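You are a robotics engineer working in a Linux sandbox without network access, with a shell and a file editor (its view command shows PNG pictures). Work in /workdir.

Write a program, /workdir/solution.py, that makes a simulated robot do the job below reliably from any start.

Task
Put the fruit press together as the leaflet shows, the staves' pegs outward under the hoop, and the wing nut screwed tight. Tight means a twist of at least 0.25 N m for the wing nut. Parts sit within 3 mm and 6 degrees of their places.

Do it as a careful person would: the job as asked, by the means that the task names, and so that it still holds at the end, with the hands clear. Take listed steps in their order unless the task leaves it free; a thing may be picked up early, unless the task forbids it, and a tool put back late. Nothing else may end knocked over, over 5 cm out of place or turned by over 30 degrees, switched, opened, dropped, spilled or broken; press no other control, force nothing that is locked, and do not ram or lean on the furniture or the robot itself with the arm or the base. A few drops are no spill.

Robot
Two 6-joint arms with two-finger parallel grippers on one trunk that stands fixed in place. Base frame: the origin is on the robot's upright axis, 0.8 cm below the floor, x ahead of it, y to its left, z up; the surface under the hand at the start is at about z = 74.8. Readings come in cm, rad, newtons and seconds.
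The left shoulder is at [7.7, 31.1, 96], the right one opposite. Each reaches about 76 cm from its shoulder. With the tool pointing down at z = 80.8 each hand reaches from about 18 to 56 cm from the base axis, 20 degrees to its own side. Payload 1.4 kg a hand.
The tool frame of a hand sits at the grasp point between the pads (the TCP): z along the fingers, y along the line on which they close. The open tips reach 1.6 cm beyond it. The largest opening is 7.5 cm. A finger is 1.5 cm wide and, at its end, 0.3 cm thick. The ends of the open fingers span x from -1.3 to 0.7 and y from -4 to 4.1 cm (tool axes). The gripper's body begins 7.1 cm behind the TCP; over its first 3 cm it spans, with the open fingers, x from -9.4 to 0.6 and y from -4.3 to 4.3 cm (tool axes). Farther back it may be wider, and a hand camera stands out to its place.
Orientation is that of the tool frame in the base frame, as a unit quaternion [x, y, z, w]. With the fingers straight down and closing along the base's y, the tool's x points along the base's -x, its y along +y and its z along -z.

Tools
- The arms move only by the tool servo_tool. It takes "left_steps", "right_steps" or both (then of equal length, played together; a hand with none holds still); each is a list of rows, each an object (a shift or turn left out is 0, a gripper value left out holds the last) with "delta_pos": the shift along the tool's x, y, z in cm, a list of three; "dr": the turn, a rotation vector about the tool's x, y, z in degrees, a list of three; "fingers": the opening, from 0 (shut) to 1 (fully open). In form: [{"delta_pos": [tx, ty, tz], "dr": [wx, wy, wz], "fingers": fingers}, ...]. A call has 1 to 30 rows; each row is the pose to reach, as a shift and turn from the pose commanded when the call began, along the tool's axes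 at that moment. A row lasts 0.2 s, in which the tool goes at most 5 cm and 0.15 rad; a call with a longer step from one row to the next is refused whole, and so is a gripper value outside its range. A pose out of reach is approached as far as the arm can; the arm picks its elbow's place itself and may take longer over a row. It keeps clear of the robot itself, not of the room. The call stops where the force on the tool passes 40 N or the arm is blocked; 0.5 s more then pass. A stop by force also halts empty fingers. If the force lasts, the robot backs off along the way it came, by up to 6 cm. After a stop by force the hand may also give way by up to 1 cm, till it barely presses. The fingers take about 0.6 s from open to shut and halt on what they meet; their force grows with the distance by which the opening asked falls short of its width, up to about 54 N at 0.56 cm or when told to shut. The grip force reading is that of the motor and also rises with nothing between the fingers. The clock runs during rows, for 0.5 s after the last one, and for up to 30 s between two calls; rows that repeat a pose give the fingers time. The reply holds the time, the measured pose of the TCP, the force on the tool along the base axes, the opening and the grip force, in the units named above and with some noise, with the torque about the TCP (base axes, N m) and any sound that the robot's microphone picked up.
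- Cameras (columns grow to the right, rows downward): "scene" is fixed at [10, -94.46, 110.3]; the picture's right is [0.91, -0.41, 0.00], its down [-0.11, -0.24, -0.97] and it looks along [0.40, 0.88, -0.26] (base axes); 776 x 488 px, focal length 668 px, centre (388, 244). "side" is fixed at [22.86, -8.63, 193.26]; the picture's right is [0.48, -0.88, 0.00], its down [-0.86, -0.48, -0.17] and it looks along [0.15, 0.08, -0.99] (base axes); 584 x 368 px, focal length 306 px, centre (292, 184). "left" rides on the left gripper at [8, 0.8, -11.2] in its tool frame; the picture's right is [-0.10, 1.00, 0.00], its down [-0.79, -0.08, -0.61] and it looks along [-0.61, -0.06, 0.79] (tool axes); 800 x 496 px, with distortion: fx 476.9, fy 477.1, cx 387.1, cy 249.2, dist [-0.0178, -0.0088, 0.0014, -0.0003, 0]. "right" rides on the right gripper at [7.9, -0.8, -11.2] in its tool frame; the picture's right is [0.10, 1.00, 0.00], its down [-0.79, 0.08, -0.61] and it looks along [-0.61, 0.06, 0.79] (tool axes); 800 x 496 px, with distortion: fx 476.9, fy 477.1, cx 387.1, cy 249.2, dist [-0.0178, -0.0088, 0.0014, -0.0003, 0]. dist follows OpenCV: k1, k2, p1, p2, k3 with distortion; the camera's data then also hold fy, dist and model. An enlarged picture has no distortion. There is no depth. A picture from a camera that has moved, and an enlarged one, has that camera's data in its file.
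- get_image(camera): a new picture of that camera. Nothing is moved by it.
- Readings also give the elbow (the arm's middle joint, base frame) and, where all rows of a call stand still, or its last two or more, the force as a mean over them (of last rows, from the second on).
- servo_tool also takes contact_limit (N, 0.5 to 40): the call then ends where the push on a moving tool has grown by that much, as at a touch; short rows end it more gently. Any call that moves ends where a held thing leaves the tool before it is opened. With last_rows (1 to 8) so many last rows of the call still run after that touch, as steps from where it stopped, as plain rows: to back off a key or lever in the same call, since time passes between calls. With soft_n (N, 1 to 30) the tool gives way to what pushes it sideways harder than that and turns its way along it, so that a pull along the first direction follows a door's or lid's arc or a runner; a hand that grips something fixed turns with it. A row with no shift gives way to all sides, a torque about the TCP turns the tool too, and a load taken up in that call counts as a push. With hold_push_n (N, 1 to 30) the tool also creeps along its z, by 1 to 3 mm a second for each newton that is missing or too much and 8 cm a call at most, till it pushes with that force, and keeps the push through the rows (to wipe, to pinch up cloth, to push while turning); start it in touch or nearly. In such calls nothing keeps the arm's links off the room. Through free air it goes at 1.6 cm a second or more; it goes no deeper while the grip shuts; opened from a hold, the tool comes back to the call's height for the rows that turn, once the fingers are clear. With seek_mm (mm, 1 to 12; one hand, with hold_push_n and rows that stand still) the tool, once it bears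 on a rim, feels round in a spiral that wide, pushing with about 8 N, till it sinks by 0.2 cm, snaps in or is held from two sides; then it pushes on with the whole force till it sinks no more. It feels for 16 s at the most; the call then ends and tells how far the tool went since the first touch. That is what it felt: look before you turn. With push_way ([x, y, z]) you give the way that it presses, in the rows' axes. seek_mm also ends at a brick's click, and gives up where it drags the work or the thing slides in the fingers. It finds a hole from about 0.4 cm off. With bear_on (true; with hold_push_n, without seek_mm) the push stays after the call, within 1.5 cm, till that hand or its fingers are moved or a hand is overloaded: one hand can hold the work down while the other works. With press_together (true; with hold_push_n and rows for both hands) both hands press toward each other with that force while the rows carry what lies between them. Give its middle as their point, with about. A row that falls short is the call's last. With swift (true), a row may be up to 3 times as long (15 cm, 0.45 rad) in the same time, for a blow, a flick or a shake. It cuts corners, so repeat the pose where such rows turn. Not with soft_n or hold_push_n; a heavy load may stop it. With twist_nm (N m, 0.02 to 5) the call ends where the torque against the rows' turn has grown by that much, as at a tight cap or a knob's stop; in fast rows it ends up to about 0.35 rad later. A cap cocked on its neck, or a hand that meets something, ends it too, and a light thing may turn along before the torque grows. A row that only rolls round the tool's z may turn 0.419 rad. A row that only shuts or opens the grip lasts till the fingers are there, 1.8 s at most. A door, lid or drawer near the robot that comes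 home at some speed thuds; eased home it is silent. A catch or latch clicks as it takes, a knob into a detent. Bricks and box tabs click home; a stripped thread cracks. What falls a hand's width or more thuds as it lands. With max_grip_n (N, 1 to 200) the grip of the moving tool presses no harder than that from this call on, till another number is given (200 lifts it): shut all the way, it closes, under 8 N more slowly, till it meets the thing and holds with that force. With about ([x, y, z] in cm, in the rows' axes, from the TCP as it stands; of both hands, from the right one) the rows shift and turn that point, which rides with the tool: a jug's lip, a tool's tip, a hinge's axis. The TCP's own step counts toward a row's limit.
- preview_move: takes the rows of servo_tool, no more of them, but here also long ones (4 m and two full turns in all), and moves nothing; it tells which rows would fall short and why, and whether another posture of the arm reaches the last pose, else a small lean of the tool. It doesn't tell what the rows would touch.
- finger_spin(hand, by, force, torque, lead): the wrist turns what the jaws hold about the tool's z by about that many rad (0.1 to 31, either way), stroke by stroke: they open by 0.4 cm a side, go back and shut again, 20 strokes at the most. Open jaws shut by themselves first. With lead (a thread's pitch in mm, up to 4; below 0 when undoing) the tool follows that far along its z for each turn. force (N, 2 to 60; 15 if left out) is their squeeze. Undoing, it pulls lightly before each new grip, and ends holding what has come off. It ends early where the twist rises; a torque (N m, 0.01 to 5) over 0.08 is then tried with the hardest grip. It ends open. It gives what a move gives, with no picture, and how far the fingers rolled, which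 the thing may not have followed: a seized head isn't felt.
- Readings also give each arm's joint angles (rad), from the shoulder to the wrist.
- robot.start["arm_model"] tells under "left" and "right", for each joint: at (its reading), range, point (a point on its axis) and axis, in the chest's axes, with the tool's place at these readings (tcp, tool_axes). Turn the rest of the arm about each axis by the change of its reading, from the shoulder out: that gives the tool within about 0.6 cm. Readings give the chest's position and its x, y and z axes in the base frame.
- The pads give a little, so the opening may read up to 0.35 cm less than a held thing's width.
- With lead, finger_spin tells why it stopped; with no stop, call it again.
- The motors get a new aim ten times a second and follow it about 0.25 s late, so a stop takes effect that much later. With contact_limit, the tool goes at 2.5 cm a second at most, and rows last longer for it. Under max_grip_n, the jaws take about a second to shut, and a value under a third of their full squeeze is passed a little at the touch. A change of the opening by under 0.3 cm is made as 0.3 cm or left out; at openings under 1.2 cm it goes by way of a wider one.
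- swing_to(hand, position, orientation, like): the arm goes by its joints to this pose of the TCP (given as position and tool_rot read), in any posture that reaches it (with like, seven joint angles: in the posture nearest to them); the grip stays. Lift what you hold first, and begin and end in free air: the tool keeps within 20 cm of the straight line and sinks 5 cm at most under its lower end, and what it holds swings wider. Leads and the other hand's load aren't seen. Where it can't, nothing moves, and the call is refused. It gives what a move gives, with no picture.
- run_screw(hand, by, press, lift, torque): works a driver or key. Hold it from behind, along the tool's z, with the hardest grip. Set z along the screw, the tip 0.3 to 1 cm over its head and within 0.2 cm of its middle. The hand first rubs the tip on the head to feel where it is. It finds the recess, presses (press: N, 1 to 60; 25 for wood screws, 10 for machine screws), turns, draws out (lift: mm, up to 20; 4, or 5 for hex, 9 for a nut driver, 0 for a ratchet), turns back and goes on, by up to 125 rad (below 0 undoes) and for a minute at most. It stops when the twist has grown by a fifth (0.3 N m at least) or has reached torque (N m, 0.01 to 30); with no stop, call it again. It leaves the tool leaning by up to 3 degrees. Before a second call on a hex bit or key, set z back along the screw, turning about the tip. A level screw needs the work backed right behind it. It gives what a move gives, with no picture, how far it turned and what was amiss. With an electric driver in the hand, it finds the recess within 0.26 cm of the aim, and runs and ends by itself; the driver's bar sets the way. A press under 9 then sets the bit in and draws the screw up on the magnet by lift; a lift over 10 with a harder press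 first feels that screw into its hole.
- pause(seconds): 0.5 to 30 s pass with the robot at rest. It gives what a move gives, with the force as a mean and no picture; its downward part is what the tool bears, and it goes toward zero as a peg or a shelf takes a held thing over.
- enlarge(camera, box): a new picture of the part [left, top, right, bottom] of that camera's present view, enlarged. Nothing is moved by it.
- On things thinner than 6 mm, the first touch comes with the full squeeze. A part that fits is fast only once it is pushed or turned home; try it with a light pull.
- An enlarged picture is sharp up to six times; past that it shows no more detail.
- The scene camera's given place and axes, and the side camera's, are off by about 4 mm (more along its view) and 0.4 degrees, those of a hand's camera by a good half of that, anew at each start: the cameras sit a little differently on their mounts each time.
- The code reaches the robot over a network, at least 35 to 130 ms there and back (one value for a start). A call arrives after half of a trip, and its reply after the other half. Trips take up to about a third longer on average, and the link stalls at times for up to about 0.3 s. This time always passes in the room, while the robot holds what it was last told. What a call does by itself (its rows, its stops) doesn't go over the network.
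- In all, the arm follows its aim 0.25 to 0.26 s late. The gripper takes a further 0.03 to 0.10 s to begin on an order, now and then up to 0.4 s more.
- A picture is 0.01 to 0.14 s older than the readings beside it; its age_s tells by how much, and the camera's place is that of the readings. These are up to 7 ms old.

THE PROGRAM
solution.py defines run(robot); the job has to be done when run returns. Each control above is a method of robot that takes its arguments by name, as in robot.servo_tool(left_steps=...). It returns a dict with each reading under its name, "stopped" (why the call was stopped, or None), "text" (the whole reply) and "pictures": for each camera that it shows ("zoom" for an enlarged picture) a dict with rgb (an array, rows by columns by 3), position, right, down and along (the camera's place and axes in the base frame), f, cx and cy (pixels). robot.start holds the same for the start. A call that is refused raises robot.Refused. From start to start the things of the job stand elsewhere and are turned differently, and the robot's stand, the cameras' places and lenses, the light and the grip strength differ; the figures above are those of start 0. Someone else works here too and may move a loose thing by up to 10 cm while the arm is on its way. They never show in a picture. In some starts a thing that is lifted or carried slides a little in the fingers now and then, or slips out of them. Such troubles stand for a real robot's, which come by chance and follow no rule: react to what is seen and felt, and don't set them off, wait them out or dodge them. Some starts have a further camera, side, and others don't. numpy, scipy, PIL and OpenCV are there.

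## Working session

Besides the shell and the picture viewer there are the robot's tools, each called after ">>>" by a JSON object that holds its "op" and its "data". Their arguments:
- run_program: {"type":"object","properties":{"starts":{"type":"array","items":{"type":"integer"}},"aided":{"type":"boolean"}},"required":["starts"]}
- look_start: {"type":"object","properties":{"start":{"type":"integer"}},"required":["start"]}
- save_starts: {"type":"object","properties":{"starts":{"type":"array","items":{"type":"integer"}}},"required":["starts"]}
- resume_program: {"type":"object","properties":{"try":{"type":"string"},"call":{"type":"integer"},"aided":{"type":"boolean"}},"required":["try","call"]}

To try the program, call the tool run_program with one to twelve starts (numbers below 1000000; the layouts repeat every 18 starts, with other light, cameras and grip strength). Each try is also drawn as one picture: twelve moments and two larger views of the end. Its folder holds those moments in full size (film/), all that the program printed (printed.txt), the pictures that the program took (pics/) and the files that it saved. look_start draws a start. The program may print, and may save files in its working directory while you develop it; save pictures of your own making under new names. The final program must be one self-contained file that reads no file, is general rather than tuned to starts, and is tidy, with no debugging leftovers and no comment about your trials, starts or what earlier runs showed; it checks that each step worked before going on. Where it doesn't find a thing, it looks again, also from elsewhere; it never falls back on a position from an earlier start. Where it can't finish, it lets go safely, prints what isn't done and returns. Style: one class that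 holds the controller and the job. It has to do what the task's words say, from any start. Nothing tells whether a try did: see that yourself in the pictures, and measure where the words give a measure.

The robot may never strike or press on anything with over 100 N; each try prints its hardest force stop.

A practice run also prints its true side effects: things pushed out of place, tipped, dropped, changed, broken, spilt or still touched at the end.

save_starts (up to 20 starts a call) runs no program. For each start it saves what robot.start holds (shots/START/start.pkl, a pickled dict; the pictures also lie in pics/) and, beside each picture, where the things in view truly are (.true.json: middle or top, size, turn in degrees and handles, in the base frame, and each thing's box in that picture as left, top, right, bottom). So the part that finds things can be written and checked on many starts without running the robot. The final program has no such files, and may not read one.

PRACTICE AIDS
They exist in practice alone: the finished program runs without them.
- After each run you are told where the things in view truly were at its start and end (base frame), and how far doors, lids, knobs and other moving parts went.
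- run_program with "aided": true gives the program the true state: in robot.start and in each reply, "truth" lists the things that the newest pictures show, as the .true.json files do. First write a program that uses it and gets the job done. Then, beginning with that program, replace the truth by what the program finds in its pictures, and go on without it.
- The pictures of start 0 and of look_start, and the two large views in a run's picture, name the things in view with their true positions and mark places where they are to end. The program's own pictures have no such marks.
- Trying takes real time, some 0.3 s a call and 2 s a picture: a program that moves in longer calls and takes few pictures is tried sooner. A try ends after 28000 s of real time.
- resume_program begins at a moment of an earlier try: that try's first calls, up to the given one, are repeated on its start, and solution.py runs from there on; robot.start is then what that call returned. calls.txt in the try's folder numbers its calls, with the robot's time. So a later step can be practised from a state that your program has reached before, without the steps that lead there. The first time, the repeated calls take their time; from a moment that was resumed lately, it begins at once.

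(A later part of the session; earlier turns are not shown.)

>>> {"op": "run_program", "data": {"starts": [227,9,406,3002,416,17,400,1]}}

```text
start 227: the program ran to its end; ended at 1507 s after 924 calls; force stops 1, the hardest at 40 N; side effects: none; picture: runs/049_start227/film.png
truly, at the start (base frame, cm): press pan middle [47.1, -8.6, 80.6], turned -11.0 degrees; oak stave middle [28.4, 40.1, 78.1], turned 54.0 degrees; oak stave middle [67.3, 4.6, 78.1], turned -93.0 degrees; oak stave middle [31.0, 7.0, 78.1], turned -38.0 degrees; oak stave middle [49.6, 46.0, 78.1], turned -85.0 degrees; oak stave middle [44.0, 42.9, 78.1], turned 109.0 degrees; oak stave middle [27.6, 33.0, 78.1], turned -44.0 degrees; oak stave middle [36.6, 49.0, 78.1], turned 166.0 degrees; oak stave middle [62.4, 0.6, 78.1], turned 122.0 degrees; steel hoop middle [57.3, 26.5, 73.9], turned -179.0 degrees; half plate middle [45.2, -32.2, 75.0], turned 3.0 degrees; beech block middle [70.4, -9.4, 75.1], turned 153.0 degrees; half plate middle [34.1, -36.0, 75.0], turned 91.0 degrees; beech block middle [43.8, -54.6, 75.1], turned -100.0 degrees; drilled block middle [72.6, -25.5, 74.9], turned 89.0 degrees; iron disc middle [66.3, -44.9, 73.7], turned -149.0 degrees
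truly, at the end (base frame, cm): press pan middle [40.9, -16.2, 80.6], turned -15.0 degrees; oak stave middle [44.4, -20.4, 81.1], turned 30.0 degrees; oak stave middle [35.8, -18.1, 81.1], turned -60.0 degrees; oak stave middle [46.7, -11.8, 81.1], turned 120.0 degrees; oak stave middle [39.6, -21.1, 81.1], turned -15.0 degrees; oak stave middle [38.0, -9.6, 81.1], turned -149.0 degrees; oak stave middle [47.4, -16.6, 81.1], turned 75.0 degrees; oak stave middle [42.8, -8.9, 81.1], turned 166.0 degrees; oak stave middle [35.2, -13.4, 81.2], turned -104.0 degrees; steel hoop middle [41.4, -15.0, 84.1], turned 167.0 degrees; half plate middle [41.8, -12.5, 77.9], turned -14.0 degrees; beech block middle [39.4, -14.4, 79.5], turned 165.0 degrees; half plate middle [40.6, -17.4, 77.9], turned 166.0 degrees; beech block middle [43.1, -15.5, 79.5], turned -15.0 degrees; drilled block middle [41.3, -15.0, 83.3], turned -15.0 degrees; iron disc middle [41.3, -14.9, 85.7], turned -134.0 degrees
[118|83|116]   peg -0.84 3.97 -4.81
[406|249|172] nudge drilled block [ 1.9 -1.5  0.   0.  -0.  -1.3] [ 0.24  1.15  1.46 -0.5   1.74 -1.42]
[431|256|173] LOOK FOR drilled block [ 74. -27.   1.] 0
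[441|264|182] tow drilled block 8.3 [('r', [75.0, -28.0], 55, 4.862903276807135), ('r', [64.0, -28.0], 55, 4.8
[454|269|184] STOPPED stopped in row 1 (right hand): the force on the tool passed its limit at 40 N (the readi
[466|274|184] LOOK FOR drilled block [ 64. -29.   1.] 0
[1502|922|402] nut [-0.   -0.02 14.69  0.39  0.26 36.73] True
The press is put together and tight.
[1506|924|402] END real 1951 cpu 138

start 9: the program ran to its end; ended at 3435 s after 1329 calls; force stops 0; side effects: none; picture: runs/049_start9/film.png
truly, at the start (base frame, cm): press pan middle [47.6, -7.5, 82.2], turned -82.0 degrees; oak stave middle [27.6, 2.1, 79.7], turned 81.0 degrees; oak stave middle [56.0, 7.6, 79.7], turned -1.0 degrees; oak stave middle [57.5, 18.6, 79.7], turned 90.0 degrees; oak stave middle [47.9, 15.2, 79.7], turned 88.0 degrees; oak stave middle [40.2, 43.4, 79.7], turned -146.0 degrees; oak stave middle [25.0, 36.6, 79.7], turned -161.0 degrees; oak stave middle [26.7, 8.5, 79.7], turned 37.0 degrees; oak stave middle [41.0, 37.8, 79.7], turned -36.0 degrees; steel hoop middle [54.0, 33.9, 75.5], turned 101.0 degrees; half plate middle [31.4, -28.4, 76.5], turned 107.0 degrees; beech block middle [40.1, -30.7, 76.7], turned 170.0 degrees; half plate middle [43.3, -50.5, 76.5], turned -45.0 degrees; beech block middle [29.1, -10.6, 76.7], turned -161.0 degrees; drilled block middle [51.4, -24.3, 76.5], turned 180.0 degrees; iron disc middle [56.9, -33.3, 75.3], turned 15.0 degrees
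truly, at the end (base frame, cm): press pan middle [34.0, -9.6, 82.2], turned -100.0 degrees; oak stave middle [27.6, 2.1, 79.7], turned 81.0 degrees; oak stave middle [56.0, 7.6, 79.7], turned -1.0 degrees; oak stave middle [57.5, 18.6, 79.7], turned 90.0 degrees; oak stave middle [47.9, 15.2, 79.7], turned 88.0 degrees; oak stave middle [40.2, 43.4, 79.7], turned -146.0 degrees; oak stave middle [25.0, 36.6, 79.7], turned -161.0 degrees; oak stave middle [26.7, 8.5, 79.7], turned 37.0 degrees; oak stave middle [41.0, 37.8, 79.7], turned -36.0 degrees; steel hoop middle [54.0, 33.9, 75.5], turned 101.0 degrees; half plate middle [45.7, -15.0, 76.5], turned 112.0 degrees; beech block middle [40.1, -30.7, 76.7], turned 170.0 degrees; half plate middle [37.8, -10.3, 79.5], turned -101.0 degrees; beech block middle [47.5, -32.4, 76.7], turned 90.0 degrees; drilled block middle [51.5, -24.4, 76.5], turned -178.0 degrees; iron disc middle [56.9, -33.3, 75.3], turned 15.0 degrees
 LOOK FOR half plate [ 42. -21.   0.] 0
[2765|1087|746] nudge half plate [1.5 2.6 0.  0.  0.  0. ] [0.1  0.78 1.61 0.83 1.54 0.61]
[2797|1095|747] LOOK FOR half plate [ 44. -18.   0.] 0
[2807|1103|756] nudge half plate [-0.3 -3.   0.   0.   0.   0. ] [0.15 0.84 1.48 0.89 1.54 0.69]
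[2841|1111|757] LOOK FOR half plate [ 44. -21.   0.] 0
[2850|1119|766] nudge half plate [-3.   0.5  0.   0.   0.   0. ] [0.05 0.74 1.68 0.79 1.54 1.4 ]
[2885|1127|767] LOOK FOR half plate [ 41. -20.   0.] 0
[2895|1135|776] nudge half plate [-2.9 -0.8  0.   0.   0.   0. ] [0.08 0.72 1.71 0.78 1.54 1.1 ]
[2930|1143|777] LOOK FOR half plate [ 39. -21.   0.] 0
[2939|1151|786] nudge half plate [ 3.  -0.4  0.   0.   0.   0. ] [0.08 0.69 1.78 0.75 1.54 0.88]
[2972|1159|787] LOOK FOR half plate [ 44. -21.   0.] 0
[2982|1167|796] nudge half plate [-3.   0.5  0.   0.   0.   0. ] [0.05 0.76 1.64 0.82 1.54 1.11]
[3017|1175|797] LOOK FOR half plate [ 41. -20.   0.] 0
[3027|1183|806] nudge half plate [2.4 1.8 0.  0.  0.  0. ] [0.07 0.71 1.74 0.77 1.54 1.1 ]
[3061|1191|807] LOOK FOR half plate [ 45. -19.   0.] 0
[3069|1199|816] nudge half plate [-1.5 -2.6  0.   0.   0.   0. ] [0.16 0.78 1.5  0.93 1.54 1.25]
[3100|1206|817] LOOK FOR half plate [ 44. -21.   0.] 0
[3110|1214|826] nudge half plate [-3.   0.5  0.   0.   0.   0. ] [0.06 0.76 1.63 0.82 1.54 1.11]
[3144|1222|827] LOOK FOR half plate [ 41. -20.   0.] 0
[3153|1230|836] nudge half plate [2.4 1.8 0.  0.  0.  0. ] [0.07 0.72 1.72 0.78 1.54 1.1 ]
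[3189|1238|837] LOOK FOR half plate [ 45. -19.   0.] 0
[3198|1246|846] nudge half plate [-2.4 -1.9  0.   0.   0.   0. ] [ 0.36  0.97  1.23  1.01  1.53 -0.43]
[3233|1254|847] LOOK FOR half plate [ 43. -20.   0.] 0
[3243|1262|856] nudge half plate [4.6 7.8 0.  0.  0.  0. ] [0.08 0.75 1.66 0.8  1.54 1.18]
[3282|1270|857] LOOK FOR half plate [ 48. -12.   0.] 0
[3291|1278|866] tow half plate 18.6 [('r', [49.0, -12.0], 39, 2.652437042701486), ('r', [47.0, -16.0], 39, 2.6
[3328|1286|867] LOOK FOR half plate [ 47. -16.   0.] 0
[3337|1294|876] nudge half plate [ 1.3  2.7  0.   0.  -0.   0. ] [ 0.42  0.86  1.35  1.    1.53 -1.47]
[3369|1301|877] LOOK FOR half plate [ 49. -13.   0.] 0
[3378|1309|886] tow half plate 8.8 [('r', [49.0, -13.0], 18, 1.409076604768142), ('r', [46.0, -15.0], 18, 1.40
[3418|1320|887] LOOK FOR half plate [ 46. -15.   0.] 0
Held up: a half plate won't go into its place.
Not done: half plate, beech block, drilled block, stave, hoop, disc, wing nut.
[3435|1329|896] END real 3164 cpu 777

start 406: the program ran to its end; ended at 1332 s after 830 calls; force stops 0; side effects: none; picture: runs/049_start406/film.png
truly, at the start (base frame, cm): press pan middle [34.2, -2.6, 81.7], turned -177.0 degrees; oak stave middle [28.2, 44.9, 79.2], turned 176.0 degrees; oak stave middle [45.2, 44.3, 79.2], turned 104.0 degrees; oak stave middle [47.4, 5.9, 79.2], turned -52.0 degrees; oak stave middle [24.1, 24.8, 79.2], turned 8.0 degrees; oak stave middle [37.5, 49.9, 79.2], turned 98.0 degrees; oak stave middle [60.2, 7.3, 79.2], turned -53.0 degrees; oak stave middle [25.1, 37.5, 79.2], turned 72.0 degrees; oak stave middle [21.2, 30.1, 79.2], turned -128.0 degrees; steel hoop middle [50.9, 22.8, 75.0], turned -102.0 degrees; half plate middle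 [33.8, -28.8, 76.1], turned -33.0 degrees; beech block middle [54.9, -15.3, 76.2], turned -20.0 degrees; half plate middle [33.5, -42.5, 76.1], turned -40.0 degrees; beech block middle [54.5, -5.8, 76.2], turned -53.0 degrees; drilled block middle [41.0, -18.5, 76.0], turned 19.0 degrees; iron disc middle [52.6, -30.8, 74.8], turned -91.0 degrees
truly, at the end (base frame, cm): press pan middle [34.2, -2.6, 81.7], turned -177.0 degrees; oak stave middle [40.5, -3.6, 82.3], turned 94.0 degrees; oak stave middle [38.5, 0.8, 82.2], turned 138.0 degrees; oak stave middle [34.7, -10.1, 82.2], turned 3.0 degrees; oak stave middle [39.0, -8.0, 82.2], turned 48.0 degrees; oak stave middle [28.0, -4.2, 82.2], turned -87.0 degrees; oak stave middle [29.6, 0.4, 82.2], turned -132.0 degrees; oak stave middle [30.1, -8.5, 82.2], turned -42.0 degrees; oak stave middle [33.9, 2.4, 82.2], turned -177.0 degrees; steel hoop middle [34.2, -3.9, 85.2], turned 2.0 degrees; half plate middle [34.2, -1.4, 79.0], turned 3.0 degrees; beech block middle [32.4, -4.2, 80.6], turned 3.0 degrees; half plate middle [34.5, -6.3, 79.0], turned -177.0 degrees; beech block middle [36.2, -3.7, 80.6], turned 3.0 degrees; drilled block middle [34.3, -3.9, 84.4], turned 3.0 degrees; iron disc middle [34.2, -3.8, 86.8], turned -63.0 degrees
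[221|137|140] LOOK FOR disc [ 53. -31.   0.] 2
[317|200|167] LOOK FOR stave [60.  8.  2.] 2
[330|209|176] LOOK FOR beech block [ 35. -31.   1.] 2
[942|602|319] SLIPPED wing nut [ 42.7 -42.5   6. ]
[942|602|319] LOOK FOR wing nut [ 43. -42.   2.] 0
[1328|828|389] nut [-0.    0.   14.69 -0.16 -0.17 37.02] True
The press is put together and tight.
[1332|830|389] END real 1797 cpu 130

start 3002: the program ran to its end; ended at 1609 s after 844 calls; force stops 0; side effects: none; picture: runs/049_start3002/film.png
truly, at the start (base frame, cm): press pan middle [42.1, 5.0, 81.9], turned 100.0 degrees; oak stave middle [33.5, 49.0, 79.4], turned 178.0 degrees; oak stave middle [40.3, 19.3, 79.4], turned 51.0 degrees; oak stave middle [39.3, 50.9, 79.4], turned 63.0 degrees; oak stave middle [24.7, 18.8, 79.4], turned -25.0 degrees; oak stave middle [23.0, 39.0, 79.4], turned -89.0 degrees; oak stave middle [35.6, 35.9, 79.8], turned -83.0 degrees; oak stave middle [58.1, 7.2, 79.4], turned -8.0 degrees; oak stave middle [27.4, 48.6, 79.4], turned -166.0 degrees; steel hoop middle [50.2, 37.2, 75.2], turned 95.0 degrees; half plate middle [34.0, -19.1, 76.2], turned 95.0 degrees; beech block middle [59.2, -24.4, 76.4], turned -12.0 degrees; half plate middle [48.7, -28.7, 76.2], turned -31.0 degrees; beech block middle [55.8, -38.2, 76.4], turned -113.0 degrees; drilled block middle [45.1, -41.4, 76.2], turned 29.0 degrees; iron disc middle [59.6, -12.1, 75.0], turned -99.0 degrees
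truly, at the end (base frame, cm): press pan middle [36.5, 0.3, 81.9], turned 80.0 degrees; oak stave middle [33.5, 49.0, 79.4], turned 178.0 degrees; oak stave middle [40.3, 19.3, 79.4], turned 51.0 degrees; oak stave middle [39.3, 50.9, 79.4], turned 63.0 degrees; oak stave middle [24.7, 18.8, 79.4], turned -25.0 degrees; oak stave middle [23.0, 39.0, 79.4], turned -89.0 degrees; oak stave middle [35.6, 35.9, 79.8], turned -83.0 degrees; oak stave middle [58.1, 7.2, 79.4], turned -8.0 degrees; oak stave middle [27.4, 48.6, 79.4], turned -166.0 degrees; steel hoop middle [50.2, 37.2, 75.2], turned 95.0 degrees; half plate middle [37.6, 0.2, 79.2], turned -100.0 degrees; beech block middle [59.2, -24.4, 76.4], turned -12.0 degrees; half plate middle [38.6, -21.1, 76.7], turned -122.0 degrees; beech block middle [55.8, -38.2, 76.4], turned -113.0 degrees; drilled block middle [45.1, -41.4, 76.2], turned 29.0 degrees; iron disc middle [59.6, -12.1, 75.0], turned -99.0 degrees
te
[822|442|252] STOPPED None ['left hand out of reach, approached as far as the arm can: row 15 (row 15: the arm
[847|453|253] MISSED half plate
[868|464|256] MISSED half plate
[888|474|259] MISSED half plate
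[906|483|262] MISSED half plate
[930|495|265] MISSED half plate
[949|503|267] MISSED half plate
[972|514|270] MISSED half plate
[989|522|273] MISSED half plate
[1010|533|276] MISSED half plate
[1021|540|278] MISSED half plate
[1030|547|280] MISSED half plate
[1048|556|282] MISSED half plate
[1063|564|284] MISSED half plate
[1083|573|287] MISSED half plate
[1100|581|289] MISSED half plate
[1111|588|291] MISSED half plate
[1136|601|293] MISSED half plate
Held up: a half plate won't go into its place.
[1138|603|294] STOPPED None ['left hand out of reach, approached as far as the arm can: row 2 (row 2: the arm 
[1140|605|294] STOPPED None ['left hand out of reach, approached as far as the arm can: row 2 (row 2: the arm 
[1142|607|294] STOPPED None ['left hand out of reach, approached as far as the arm can: row 1 (row 1: the arm 
[1146|609|294] LOOK FOR half plate [ 38. -21.   1.] 0
[1179|626|304] MISSED half plate
[1197|634|306] MISSED half plate
[1216|644|308] MISSED half plate
[1226|651|310] MISSED half plate
[1236|658|312] MISSED half plate
[1248|666|314] MISSED half plate
[1269|677|316] MISSED half plate
[1289|687|318] MISSED half plate
[1308|695|320] MISSED half plate
[1326|703|322] MISSED half plate
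[1343|711|325] MISSED half plate
[1360|720|327] MISSED half plate
[1379|728|329] MISSED half plate
[1409|741|331] MISSED half plate
[1413|743|332] STOPPED None ['left hand out of reach, approached as far as the arm can: row 2 (row 2: the arm 
[1415|745|332] STOPPED None ['left hand out of reach, approached as far as the arm can: row 2 (row 2: the arm 
[1418|747|332] STOPPED None ['left hand out of reach, approached as far as the arm can: row 2 (row 2: the arm 
[1421|750|332] STOPPED None ['left hand out of reach, approached as far as the arm can: row 4 (row 4: the arm 
[1441|760|333] MISSED half plate
[1451|767|335] MISSED half plate
[1467|775|338] MISSED half plate
[1483|783|341] MISSED half plate
[1505|793|344] MISSED half plate
[1522|801|346] MISSED half plate
[1542|810|348] MISSED half plate
[1567|821|351] MISSED half plate
[1580|830|353] MISSED half plate
[1602|841|355] MISSED half plate
Held up: a half plate won't go into its place.
Not done: half plate, beech block, drilled block, stave, hoop, disc, wing nut.
[1609|844|356] END real 1291 cpu 221

start 416: the program ran to its end; ended at 1568 s after 1003 calls; force stops 0; side effects: none; picture: runs/049_start416/film.png
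truly, at the start (base frame, cm): press pan middle [44.9, -10.8, 81.8], turned -92.0 degrees; oak stave middle [47.5, 6.6, 79.3], turned -147.0 degrees; oak stave middle [26.2, 30.8, 79.3], turned -123.0 degrees; oak stave middle [33.7, 38.2, 79.3], turned 146.0 degrees; oak stave middle [29.9, -9.2, 79.3], turned 25.0 degrees; oak stave middle [28.0, 20.0, 79.3], turned 51.0 degrees; oak stave middle [46.7, 36.9, 79.3], turned -79.0 degrees; oak stave middle [29.7, 2.3, 79.3], turned -152.0 degrees; oak stave middle [58.0, 9.1, 79.3], turned 26.0 degrees; steel hoop middle [57.5, 24.2, 75.1], turned -86.0 degrees; half plate middle [29.9, -40.8, 76.1], turned -22.0 degrees; beech block middle [52.6, -46.6, 76.3], turned 84.0 degrees; half plate middle [30.1, -55.2, 76.1], turned 106.0 degrees; beech block middle [59.7, -18.3, 76.3], turned -23.0 degrees; drilled block middle [41.2, -54.6, 76.1], turned -34.0 degrees; iron disc middle [43.4, -30.4, 74.9], turned 128.0 degrees
truly, at the end (base frame, cm): press pan middle [38.7, -9.1, 81.8], turned -94.0 degrees; oak stave middle [40.4, -3.0, 82.3], turned 176.0 degrees; oak stave middle [35.8, -4.5, 82.3], turned -139.0 degrees; oak stave middle [39.5, -15.4, 82.3], turned -4.0 degrees; oak stave middle [46.3, -9.6, 82.3], turned 86.0 degrees; oak stave middle [44.1, -13.9, 82.3], turned 41.0 degrees; oak stave middle [35.3, -13.3, 82.3], turned -49.0 degrees; oak stave middle [44.7, -5.1, 82.3], turned 131.0 degrees; oak stave middle [33.7, -8.8, 82.3], turned -94.0 degrees; steel hoop middle [40.0, -9.1, 85.3], turned -97.0 degrees; half plate middle [37.5, -9.0, 79.1], turned 86.0 degrees; beech block middle [40.1, -7.2, 80.7], turned 87.0 degrees; half plate middle [42.6, -9.4, 79.1], turned -94.0 degrees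; beech block middle [39.9, -11.3, 80.7], turned -94.0 degrees; drilled block middle [39.9, -9.2, 84.5], turned 86.0 degrees; iron disc middle [40.0, -9.2, 86.9], turned -159.0 degrees
[1564|1001|405] nut [  0.    -0.01  14.7   -0.19  -0.12 -20.57] True
The press is put together and tight.
[1568|1003|405] END real 2234 cpu 122

start 17: the program ran to its end; ended at 1527 s after 967 calls; force stops 0; side effects: none; picture: runs/049_start17/film.png
truly, at the start (base frame, cm): press pan middle [49.0, 15.9, 80.7], turned -85.0 degrees; oak stave middle [30.9, 55.5, 78.2], turned -123.0 degrees; oak stave middle [38.8, 59.1, 78.2], turned -147.0 degrees; oak stave middle [29.3, 35.2, 78.2], turned 137.0 degrees; oak stave middle [26.8, 41.7, 78.2], turned -39.0 degrees; oak stave middle [50.5, 36.0, 78.2], turned 158.0 degrees; oak stave middle [48.0, 53.0, 78.2], turned -77.0 degrees; oak stave middle [49.9, 45.6, 78.2], turned -45.0 degrees; oak stave middle [30.4, 16.2, 78.2], turned 3.0 degrees; steel hoop middle [63.8, 47.3, 74.0], turned 113.0 degrees; half plate middle [50.7, -15.9, 75.0], turned 81.0 degrees; beech block middle [44.0, -0.3, 75.2], turned -175.0 degrees; half plate middle [40.6, -19.4, 75.0], turned 95.0 degrees; beech block middle [55.5, 0.6, 75.2], turned -107.0 degrees; drilled block middle [66.7, -9.3, 75.0], turned 99.0 degrees; iron disc middle [74.5, -30.8, 73.8], turned -167.0 degrees
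truly, at the end (base frame, cm): press pan middle [40.9, 16.4, 80.7], turned -75.0 degrees; oak stave middle [36.1, 15.1, 81.2], turned -75.0 degrees; oak stave middle [40.4, 22.9, 81.2], turned -165.0 degrees; oak stave middle [45.3, 22.1, 81.2], turned 150.0 degrees; oak stave middle [39.0, 11.4, 81.2], turned -30.0 degrees; oak stave middle [48.2, 18.3, 81.2], turned 105.0 degrees; oak stave middle [36.6, 19.9, 81.2], turned -120.0 degrees; oak stave middle [43.7, 10.9, 81.3], turned 15.0 degrees; oak stave middle [47.6, 13.6, 81.2], turned 60.0 degrees; steel hoop middle [42.1, 16.8, 84.2], turned -74.0 degrees; half plate middle [44.5, 17.4, 78.0], turned -75.0 degrees; beech block middle [42.4, 15.0, 79.6], turned -75.0 degrees; half plate middle [39.6, 16.1, 78.0], turned 105.0 degrees; beech block middle [41.6, 18.8, 79.6], turned -75.0 degrees; drilled block middle [42.0, 16.7, 83.4], turned -75.0 degrees; iron disc middle [42.2, 16.8, 85.8], turned -67.0 degrees
[114|82|119]   peg 0.0 4.49 -4.49
[515|334|199] nudge drilled block [ 1.8 -0.6  0.   0.  -0.  -1. ] [ 0.48  1.12  1.56 -0.61  1.73 -0.99]
[547|343|200] LOOK FOR drilled block [ 69. -10.   1.] 0
[558|352|209] tow drilled block 7.9 [('r', [70.0, -10.0], 48, 5.163917388580625), ('r', [60.0, -13.0], 48, 5.1
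[589|364|210] LOOK FOR drilled block [ 60. -13.   1.] 0
[990|649|320] nudge hoop [-5.6  1.6  0.   0.  -0.  -1.3] [-0.11  1.25  0.88  0.54  1.49 -1.62]
[1021|657|321] LOOK FOR hoop [59. 49.  0.] 0
[1523|965|415] nut [-0.01  0.   14.7   0.6  -0.01 10.18] True
The press is put together and tight.
[1526|967|415] END real 1914 cpu 135

start 400: the program ran to its end; ended at 1354 s after 860 calls; force stops 0; side effects: none; picture: runs/049_start400/film.png
truly, at the start (base frame, cm): press pan middle [41.9, -4.9, 82.5], turned 95.0 degrees; oak stave middle [34.8, 41.6, 80.0], turned -97.0 degrees; oak stave middle [25.1, 29.8, 80.0], turned -154.0 degrees; oak stave middle [23.4, 14.6, 80.0], turned -34.0 degrees; oak stave middle [26.1, -11.1, 80.0], turned -28.0 degrees; oak stave middle [58.1, 14.4, 80.0], turned 161.0 degrees; oak stave middle [62.2, -4.1, 80.0], turned -56.0 degrees; oak stave middle [24.8, 1.7, 80.0], turned -80.0 degrees; oak stave middle [23.8, 20.4, 80.0], turned -83.0 degrees; steel hoop middle [50.9, 30.6, 75.8], turned 140.0 degrees; half plate middle [31.5, -34.8, 76.8], turned 106.0 degrees; beech block middle [60.2, -16.1, 77.0], turned -69.0 degrees; half plate middle [41.2, -52.5, 76.8], turned 121.0 degrees; beech block middle [36.7, -19.9, 77.0], turned -121.0 degrees; drilled block middle [47.4, -20.7, 76.8], turned 148.0 degrees; iron disc middle [25.4, -23.1, 75.6], turned -179.0 degrees
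truly, at the end (base frame, cm): press pan middle [37.9, -9.5, 82.5], turned 77.0 degrees; oak stave middle [40.1, -14.6, 83.0], turned 32.0 degrees; oak stave middle [30.5, -7.8, 83.0], turned -103.0 degrees; oak stave middle [38.1, -3.1, 83.0], turned 168.0 degrees; oak stave middle [42.8, -10.6, 83.0], turned 77.0 degrees; oak stave middle [35.3, -15.4, 83.0], turned -12.0 degrees; oak stave middle [31.4, -12.6, 83.0], turned -58.0 degrees; oak stave middle [42.0, -5.8, 83.0], turned 123.0 degrees; oak stave middle [33.3, -4.0, 83.0], turned -148.0 degrees; steel hoop middle [36.7, -9.3, 86.0], turned 77.0 degrees; half plate middle [34.3, -8.7, 79.8], turned 78.0 degrees; beech block middle [36.2, -11.1, 81.4], turned -103.0 degrees; half plate middle [39.2, -9.7, 79.8], turned -103.0 degrees; beech block middle [37.2, -7.4, 81.4], turned -102.0 degrees; drilled block middle [36.6, -9.3, 85.2], turned -103.0 degrees; iron disc middle [36.6, -9.2, 87.6], turned -45.0 degrees
[1348|858|397] nut [ 0.01  0.   14.69 -0.25 -0.73 99.72] True
The press is put together and tight.
[1354|860|397] END real 1803 cpu 130

start 1: the program ran to its end; ended at 1586 s after 985 calls; force stops 0; side effects: none; picture: runs/049_start1/film.png
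truly, at the start (base frame, cm): press pan middle [52.9, -8.0, 81.5], turned -95.0 degrees; oak stave middle [44.1, 41.5, 79.0], turned -118.0 degrees; oak stave middle [35.9, 8.7, 79.0], turned 140.0 degrees; oak stave middle [51.2, 26.6, 79.0], turned -92.0 degrees; oak stave middle [36.6, -13.3, 79.0], turned 0.0 degrees; oak stave middle [52.4, 14.7, 79.0], turned -47.0 degrees; oak stave middle [41.2, 33.1, 79.0], turned -14.0 degrees; oak stave middle [49.1, 35.8, 79.0], turned 125.0 degrees; oak stave middle [37.8, -0.4, 79.0], turned -115.0 degrees; steel hoop middle [69.6, 18.5, 74.8], turned 71.0 degrees; half plate middle [42.2, -46.0, 75.9], turned -81.0 degrees; beech block middle [63.2, -60.7, 76.0], turned 25.0 degrees; half plate middle [56.5, -45.9, 75.9], turned -83.0 degrees; beech block middle [47.5, -36.1, 76.0], turned -115.0 degrees; drilled block middle [69.2, -46.7, 75.8], turned -82.0 degrees; iron disc middle [48.7, -27.0, 74.6], turned 97.0 degrees
truly, at the end (base frame, cm): press pan middle [42.8, -13.7, 81.5], turned -127.0 degrees; oak stave middle [43.0, -8.2, 82.0], turned -172.0 degrees; oak stave middle [47.5, -9.6, 82.1], turned 143.0 degrees; oak stave middle [40.0, -19.6, 82.0], turned -37.0 degrees; oak stave middle [48.9, -18.3, 82.0], turned 53.0 degrees; oak stave middle [37.6, -15.3, 82.0], turned -82.0 degrees; oak stave middle [44.7, -20.8, 82.0], turned 8.0 degrees; oak stave middle [38.9, -10.6, 82.0], turned -127.0 degrees; oak stave middle [50.0, -13.6, 82.0], turned 98.0 degrees; steel hoop middle [43.8, -14.6, 85.1], turned 54.0 degrees; half plate middle [41.9, -13.0, 78.8], turned 53.0 degrees; beech block middle [42.5, -16.0, 80.4], turned 53.0 degrees; half plate middle [45.8, -15.9, 78.8], turned -127.0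 degrees; beech block middle [45.0, -13.0, 80.4], turned -127.0 degrees; drilled block middle [44.0, -14.4, 84.2], turned 53.0 degrees; iron disc middle [43.8, -14.5, 86.6], turned 147.0 degrees
[124|87|118]   peg -0.93 1.55 -2.48
[281|157|141] LOOK FOR stave [44. 41.  2.] 2
[566|353|213] nudge drilled block [1.2 0.6 0.  0.  0.  0.7] [-0.4   1.14  1.16  0.02  1.49  0.97]
[590|360|214] LOOK FOR drilled block [ 70. -47.   1.] 0
[1071|692|337] nudge hoop [-3.1  4.9  0.   0.   0.  -1.3] [ 0.35  1.21  0.99  0.35  1.49 -1.65]
[1104|701|338] LOOK FOR hoop [66. 23.  0.] 0
[1581|983|433] nut [   0.     -0.02   14.69    0.01   -0.07 -169.7 ] True
The press is put together and tight.
[1585|985|433] END real 2004 cpu 149
```

```bash
cd /workdir; ls; ./lg 049_start9 200 | head -150
```

```text
build
exp
lg
old
pics
py
res
runs
shots
solution.py
src
start0
tmp
tools
virt_all
virt_rand
[57|45|33]   sweep left [44. 45.] 11.9
[61|47|34]   sweep left [48. 35.] 5.4
[66|49|35]   sweep left [38. 47.] 4.2
[70|51|36]   sweep left [29. 26.] 2.1
[74|53|37]   sweep left [49. -3.] 0.8
[79|56|38]   sweep left [50. 34.] 0.7
[85|59|39]   sweep left [49. -3.] 0.6
[93|62|40]   sweep right [ 30. -35.] 9.0
[98|64|41]   sweep right [ 28. -27.] 4.3
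[102|66|42]   sweep right [ 33. -56.] 3.6
[107|68|43]   sweep right [ 28. -43.] 2.0
[111|70|44]   sweep right [ 50. -11.] 1.0
[115|72|45]   sweep right [ 58. -64.] 0.9
[119|74|46]   sweep right [ 50. -11.] 0.7
[123|76|47]   sweep right [ 26. -61.] 0.7
[127|78|48]   sweep right [ 50. -11.] 0.5
[131|85|119]   peg 4.83 -0.11 4.94
[131|85|119]   peg 1.68 -2.64 4.32
[131|85|119]   peg 4.01 -0.31 4.32
[131|85|119]   peg 3.46 -0.41 3.86
[131|85|119]   peg 0.59 -2.07 2.66
[131|85|119]   peg 2.09 -0.05 2.15
[131|85|119]   peg 0.0 -1.37 1.37
[131|85|119]   peg 0.39 -1.52 1.91
[131|85|119] CHECKPOINT after survey 85
[131|85|119] pan [49. -7.] shift [-14.  -2.   0.] 46.0 [206.]
[131|85|119] plan beech block 4.5 [('r', [30.0, -11.0], 1, 2.2), ('r', [48.0, -32.0], 0, 2.2)]
[177|92|121]   in hand [ 0.01 -0.02  0.07 -0.29  0.13  0.24]
[182|94|122]   in hand [-0.03 -0.    0.12 -0.38 -0.09 -0.21]
[200|104|124] drag [('r', [49.0, -7.0], 60, 1.2), ('r', [35.0, -9.0], 60, 1.2)]
[202|105|124]   drag 9 [ 0.5 -0.3  0.1] 2 [13.1, 1.1, -9.3] 1.14
[204|106|124]   drag 9.7 [ 0.5 -0.3  0. ] 2 [14.4, 0.0, -8.4] 1.14
[206|107|124]   drag 10.4 [ 0.3 -0.3 -0. ] 2 [13.5, 0.0, -9.3] 1.14
[207|108|124]   drag 10.9 [ 0.2 -0.4  0. ] 2 [13.8, -1.2, -8.9] 1.12
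[209|109|124]   drag 11.2 [ 0.1 -0.4 -0. ] 1 [13.3, -2.0, -7.8] 1.12
[211|110|124]   drag 11.3 [ 0.1 -0.5 -0. ] 2 [13.1, -4.9, -5.9] 1.1
[213|111|124]   drag 11.4 [-0.1 -0.5 -0.1] 1 [12.8, -4.4, -7.0] 1.1
[215|112|124]   drag 11.4 [ 0.1 -0.5 -0.1] 2 [11.2, -5.4, -9.1] 1.1
[233|122|130] pan [ 36. -10.] shift [0. 0. 0.] 32.0 [32.]
[233|122|130] CHECKPOINT after draw_pan_near 122
[233|122|130] CHECKPOINT before half plate 122
[233|122|130] plan half plate 5.0 [('r', [44.0, -51.0], 1, 1.4), ('r', [38.0, -10.0], 0, 1.4)]
[243|125|131]   refit half plate 0.02 -0.24 [ -2.4   0.3  -0.2  -0.8  -0.6 -13.9]
[243|125|131] LOOK FOR half plate [ 44. -51.   0.] 1
[254|133|136] CHECKPOINT look 133
[254|133|140]   found [ 34.3 -47.7   0.9] [0.   0.01 1.  ] [0.78 0.94]
[254|133|140] plan half plate 6.8 [('r', [34.0, -48.0], 9, 1.4), ('r', [38.0, -10.0], 10, 1.4)]
[273|141|142]   in hand [ 0.07  0.01 -0.   -0.04  0.22  0.23]
[277|143|143]   in hand [ 0.06 -0.01  0.02 -0.23  0.21  0.1 ]
[288|152|146]   try 0 aim [0. 0.] hover [ 0.09 -0.14  1.39] -> [-0.06  0.14  0.63  0.18  0.14  0.05] [0.4, -0.2, 1.5]
[290|153|146]   down 0 [-0.09  0.07 -0.06  0.18  0.15  0.05] [2.1, 0.4, 3.4]
[295|159|149]   LEFT half plate [-0.04  0.07 -0.01  0.63  0.19 -0.02]
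[295|159|149] nudge half plate [ 2.6 -5.4  0.  -0.   0.  -0. ] [-0.02  0.41  2.13  0.68  1.54  0.45]
[308|163|150]   poked [-0.1   0.    0.09] [0.0, -0.3, 4.4]
[312|164|150]   poked [0.01 0.08 0.11] [-5.3, 3.5, 8.4]
[318|165|150]   poked [-0.18  0.07 -0.04] [4.1, -0.2, -1.2]
[321|166|150] LOOK FOR half plate [ 35. -34.   0.] 0
[330|174|155] CHECKPOINT look 174
[330|174|159]   found [ 34.8 -33.5   0.9] [ 0. -0.  1.] [0.83 1.34]
[330|174|159] nudge half plate [-0.8  2.9  0.  -0.   0.  -0. ] [-0.16  0.5   1.98  0.73  1.54  0.2 ]
[349|178|160]   poked [-0.07 -0.15  0.27] [0.4, -0.5, 5.1]
[352|179|160]   poked [ 0.21 -0.16  0.26] [5.6, -4.5, 5.5]
[357|180|160]   poked [-0.06  0.07  0.08] [3.0, -1.3, -1.8]
[361|181|160] LOOK FOR half plate [ 34. -31.   0.] 0
[370|189|165] CHECKPOINT look 189
[370|189|169]   found [ 34.3 -30.9   0.9] [ 0.01 -0.    1.  ] [0.84 1.35]
[370|189|169] nudge half plate [ 0.3  9.   0.  -0.   0.   0. ] [-0.04  0.49  2.01  0.72  1.54  0.  ]
[389|193|170]   poked [-0.07 -0.14  0.17] [0.2, -0.1, 4.1]
[394|194|170]   poked [-0.01  0.04  0.17] [-4.9, -4.9, 7.3]
[399|195|170]   poked [-0.05 -0.03  0.05] [5.5, 0.0, -1.1]
[403|196|170] LOOK FOR half plate [ 35. -22.   0.] 0
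[412|204|175] CHECKPOINT look 204
[412|204|179]   found [ 34.7 -22.    0.9] [ 0.01 -0.01  1.  ] [0.85 1.08]
[412|204|179] nudge half plate [ 5.8  1.6  0.   0.  -0.   0. ] [0.09 0.57 1.99 0.66 1.54 0.58]
[432|209|180]   poked [0.08 0.01 0.18] [0.4, -0.6, 3.6]
[437|210|180]   poked [1.12 0.04 0.17] [-7.3, -1.8, 5.2]
[442|211|180]   poked [-0.04 -0.04 -0.06] [5.2, 1.5, -1.2]
[445|212|180] LOOK FOR half plate [ 40. -20.   0.] 0
[455|220|185] CHECKPOINT look 220
[455|220|189]   found [ 40.1 -20.9   0.9] [ 0.   -0.01  1.  ] [0.82 0.89]
[455|220|189] nudge half plate [-2.9 -0.7  0.  -0.  -0.  -0. ] [0.14 0.78 1.6  0.83 1.54 0.42]
[475|224|190]   poked [0.21 0.09 0.3 ] [0.1, -1.3, 3.0]
[480|225|190]   poked [ 0.3  -0.08  0.21] [6.4, 2.6, 5.4]
[485|226|190]   poked [-0.02 -0.    0.09] [5.2, 1.4, -1.4]
[488|227|190] LOOK FOR half plate [ 37. -22.   0.] 0
[498|235|195] CHECKPOINT look 235
[498|235|199]   found [ 37.6 -21.5   0.9] [ 0.   -0.01  1.  ] [0.81 0.92]
[498|235|199] nudge half plate [ 2.9  0.8  0.   0.  -0.   0. ] [0.11 0.69 1.77 0.75 1.54 0.61]
[519|240|200]   poked [0.07 0.06 0.2 ] [1.0, -0.7, 3.8]
[523|241|200]   poked [0.62 0.11 0.17] [-7.6, -1.7, 6.8]
[528|242|200]   poked [-0.02  0.06 -0.1 ] [5.3, 1.2, -1.1]
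[530|243|200] LOOK FOR half plate [ 41. -21.   0.] 0
[540|251|205] CHECKPOINT look 251
[540|251|209]   found [ 40.7 -20.9   0.9] [-0. -0.  1.] [0.8 1. ]
[540|251|209] nudge half plate [-5.8 -1.5  0.   0.  -0.   0. ] [ 0.3   0.68  1.78  0.75  1.54 -1.51]
[557|255|210]   poked [ 0.2  -0.03  0.22] [0.0, 1.1, 2.5]
[562|256|210]   poked [0.3  0.26 0.18] [5.5, 1.3, 5.5]
[568|257|210]   poked [0.13 0.03 0.12] [4.1, 1.2, -1.5]
[575|259|210] LOOK FOR half plate [ 35. -22.   0.] 0
[585|267|215] CHECKPOINT look 267
[585|267|219]   found [ 35.1 -22.5   0.9] [ 0.   -0.01  1.  ] [0.85 1.2 ]
[585|267|219] nudge half plate [ 5.8  1.5  0.   0.   0.  -0. ] [0.15 0.51 1.98 0.73 1.54 0.66]
[605|272|220]   poked [-0.03  0.05  0.29] [0.9, -0.4, 3.9]
[610|273|220]   poked [0.64 0.09 0.28] [-8.0, -2.8, 6.5]
[616|274|220]   poked [ 0.02  0.01 -0.01] [6.0, 1.7, -0.6]
[619|275|220] LOOK FOR half plate [ 41. -21.   0.] 0
[628|283|225] CHECKPOINT look 283
[628|283|229]   found [ 41.4 -21.    0.9] [-0.   -0.01  1.  ] [0.84 1.04]
[628|283|229] nudge half plate [-2.9 -0.7  0.  -0.  -0.   0. ] [0.11 0.81 1.54 0.86 1.54 0.7 ]
[650|288|230]   poked [0.1  0.19 0.21] [-0.7, 0.2, 2.9]
[653|289|230]   poked [0.38 0.02 0.24] [5.4, 1.2, 5.1]
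[659|290|230]   poked [-0.01 -0.04 -0.07] [5.4, 0.4, -1.5]
[661|291|230] LOOK FOR half plate [ 39. -22.   0.] 0
[671|299|235] CHECKPOINT look 299
[671|299|239]   found [ 39.  -21.5   0.9] [-0. -0.  1.] [0.81 1.03]
[671|299|239] nudge half plate [ 4.8  3.6  0.  -0.   0.  -0. ] [0.07 0.68 1.79 0.74 1.54 1.18]
[693|304|240]   poked [ 0.02 -0.02  0.23] [0.2, -0.4, 3.3]
[697|305|240]   poked [1.04 0.23 0.25] [-7.1, -2.3, 4.0]
[703|306|240]   poked [-0.03 -0.04 -0.1 ] [6.3, 2.0, -0.3]
[705|307|240] LOOK FOR half plate [ 44. -18.   0.] 0
[715|315|245] CHECKPOINT look 315
[715|315|249]   found [ 44.3 -19.3   0.9] [-0.01 -0.    1.  ] [0.85 1.06]
[715|315|249] nudge half plate [4.7 3.7 0.  0.  0.  0. ] [0.16 0.68 1.78 0.75 1.54 1.47]
[738|320|250]   poked [-0.16  0.13  0.21] [-0.2, -0.7, 4.3]
[742|321|250]   poked [0.6  0.09 0.19] [-7.4, -2.8, 6.7]
[748|322|250]   poked [-0.01 -0.07 -0.15] [5.8, 1.9, -1.4]
[751|323|250] LOOK FOR half plate [ 49. -16.   0.] 0
[760|331|255] CHECKPOINT look 331
[760|331|259]   found [ 49.8 -15.2   0.9] [-0. -0.  1.] [0.81 1.26]
[760|331|259] tow half plate 5.9 [('r', [50.0, -15.0], 25, 3.0160360867259186), ('r', [46.0, -16.0], 25, 3.0160360867259186)]
[796|340|260] LOOK FOR half plate [ 46. -16.   0.] 0
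[805|348|265] CHECKPOINT look 348
[805|348|269]   found [ 46.3 -16.3   0.9] [-0.01 -0.01  1.  ] [0.8  1.06]
[805|348|269] nudge half plate [-1.3 -2.7  0.   0.   0.   0. ] [0.23 1.03 1.11 1.07 1.54 0.96]
[827|353|270]   poked [-0.    0.18  0.19] [1.4, 0.2, 2.5]
[831|354|270]   poked [ 0.69 -0.17  0.11] [7.6, 3.4, 5.4]
[837|355|270]   poked [ 0.06  0.09 -0.17] [7.7, 2.2, -0.9]
[839|356|270] LOOK FOR half plate [ 45. -19.   0.] 0
[849|364|275] CHECKPOINT look 364
[849|364|279]   found [ 45.9 -17.9   0.9] [-0.01 -0.01  1.  ] [0.82 1.11]
[849|364|279] nudge half plate [ 6.  -0.6  0.   0.   0.   0. ] [0.19 0.86 1.36 1.   1.54 0.96]
[871|369|280]   poked [0.08 0.08 0.2 ] [0.4, -0.2, 2.5]
[875|370|280]   poked [0.84 0.09 0.35] [-12.3, -0.2, 4.9]
[882|371|280]   poked [ 0.08  0.09 -0.29] [10.2, 2.5, -0.4]
[884|372|280] LOOK FOR half plate [ 52. -18.   0.] 0
[896|380|285] CHECKPOINT look 380
[896|380|289]   found [ 52.6 -18.1   0.9] [-0.01  0.    1.  ] [0.81 1.17]
[896|380|289] LOOK FOR stave [28.  2.  2.] 2
[915|389|294] CHECKPOINT look 389
[915|389|298]   peg 1.43 -0.54 1.97
```

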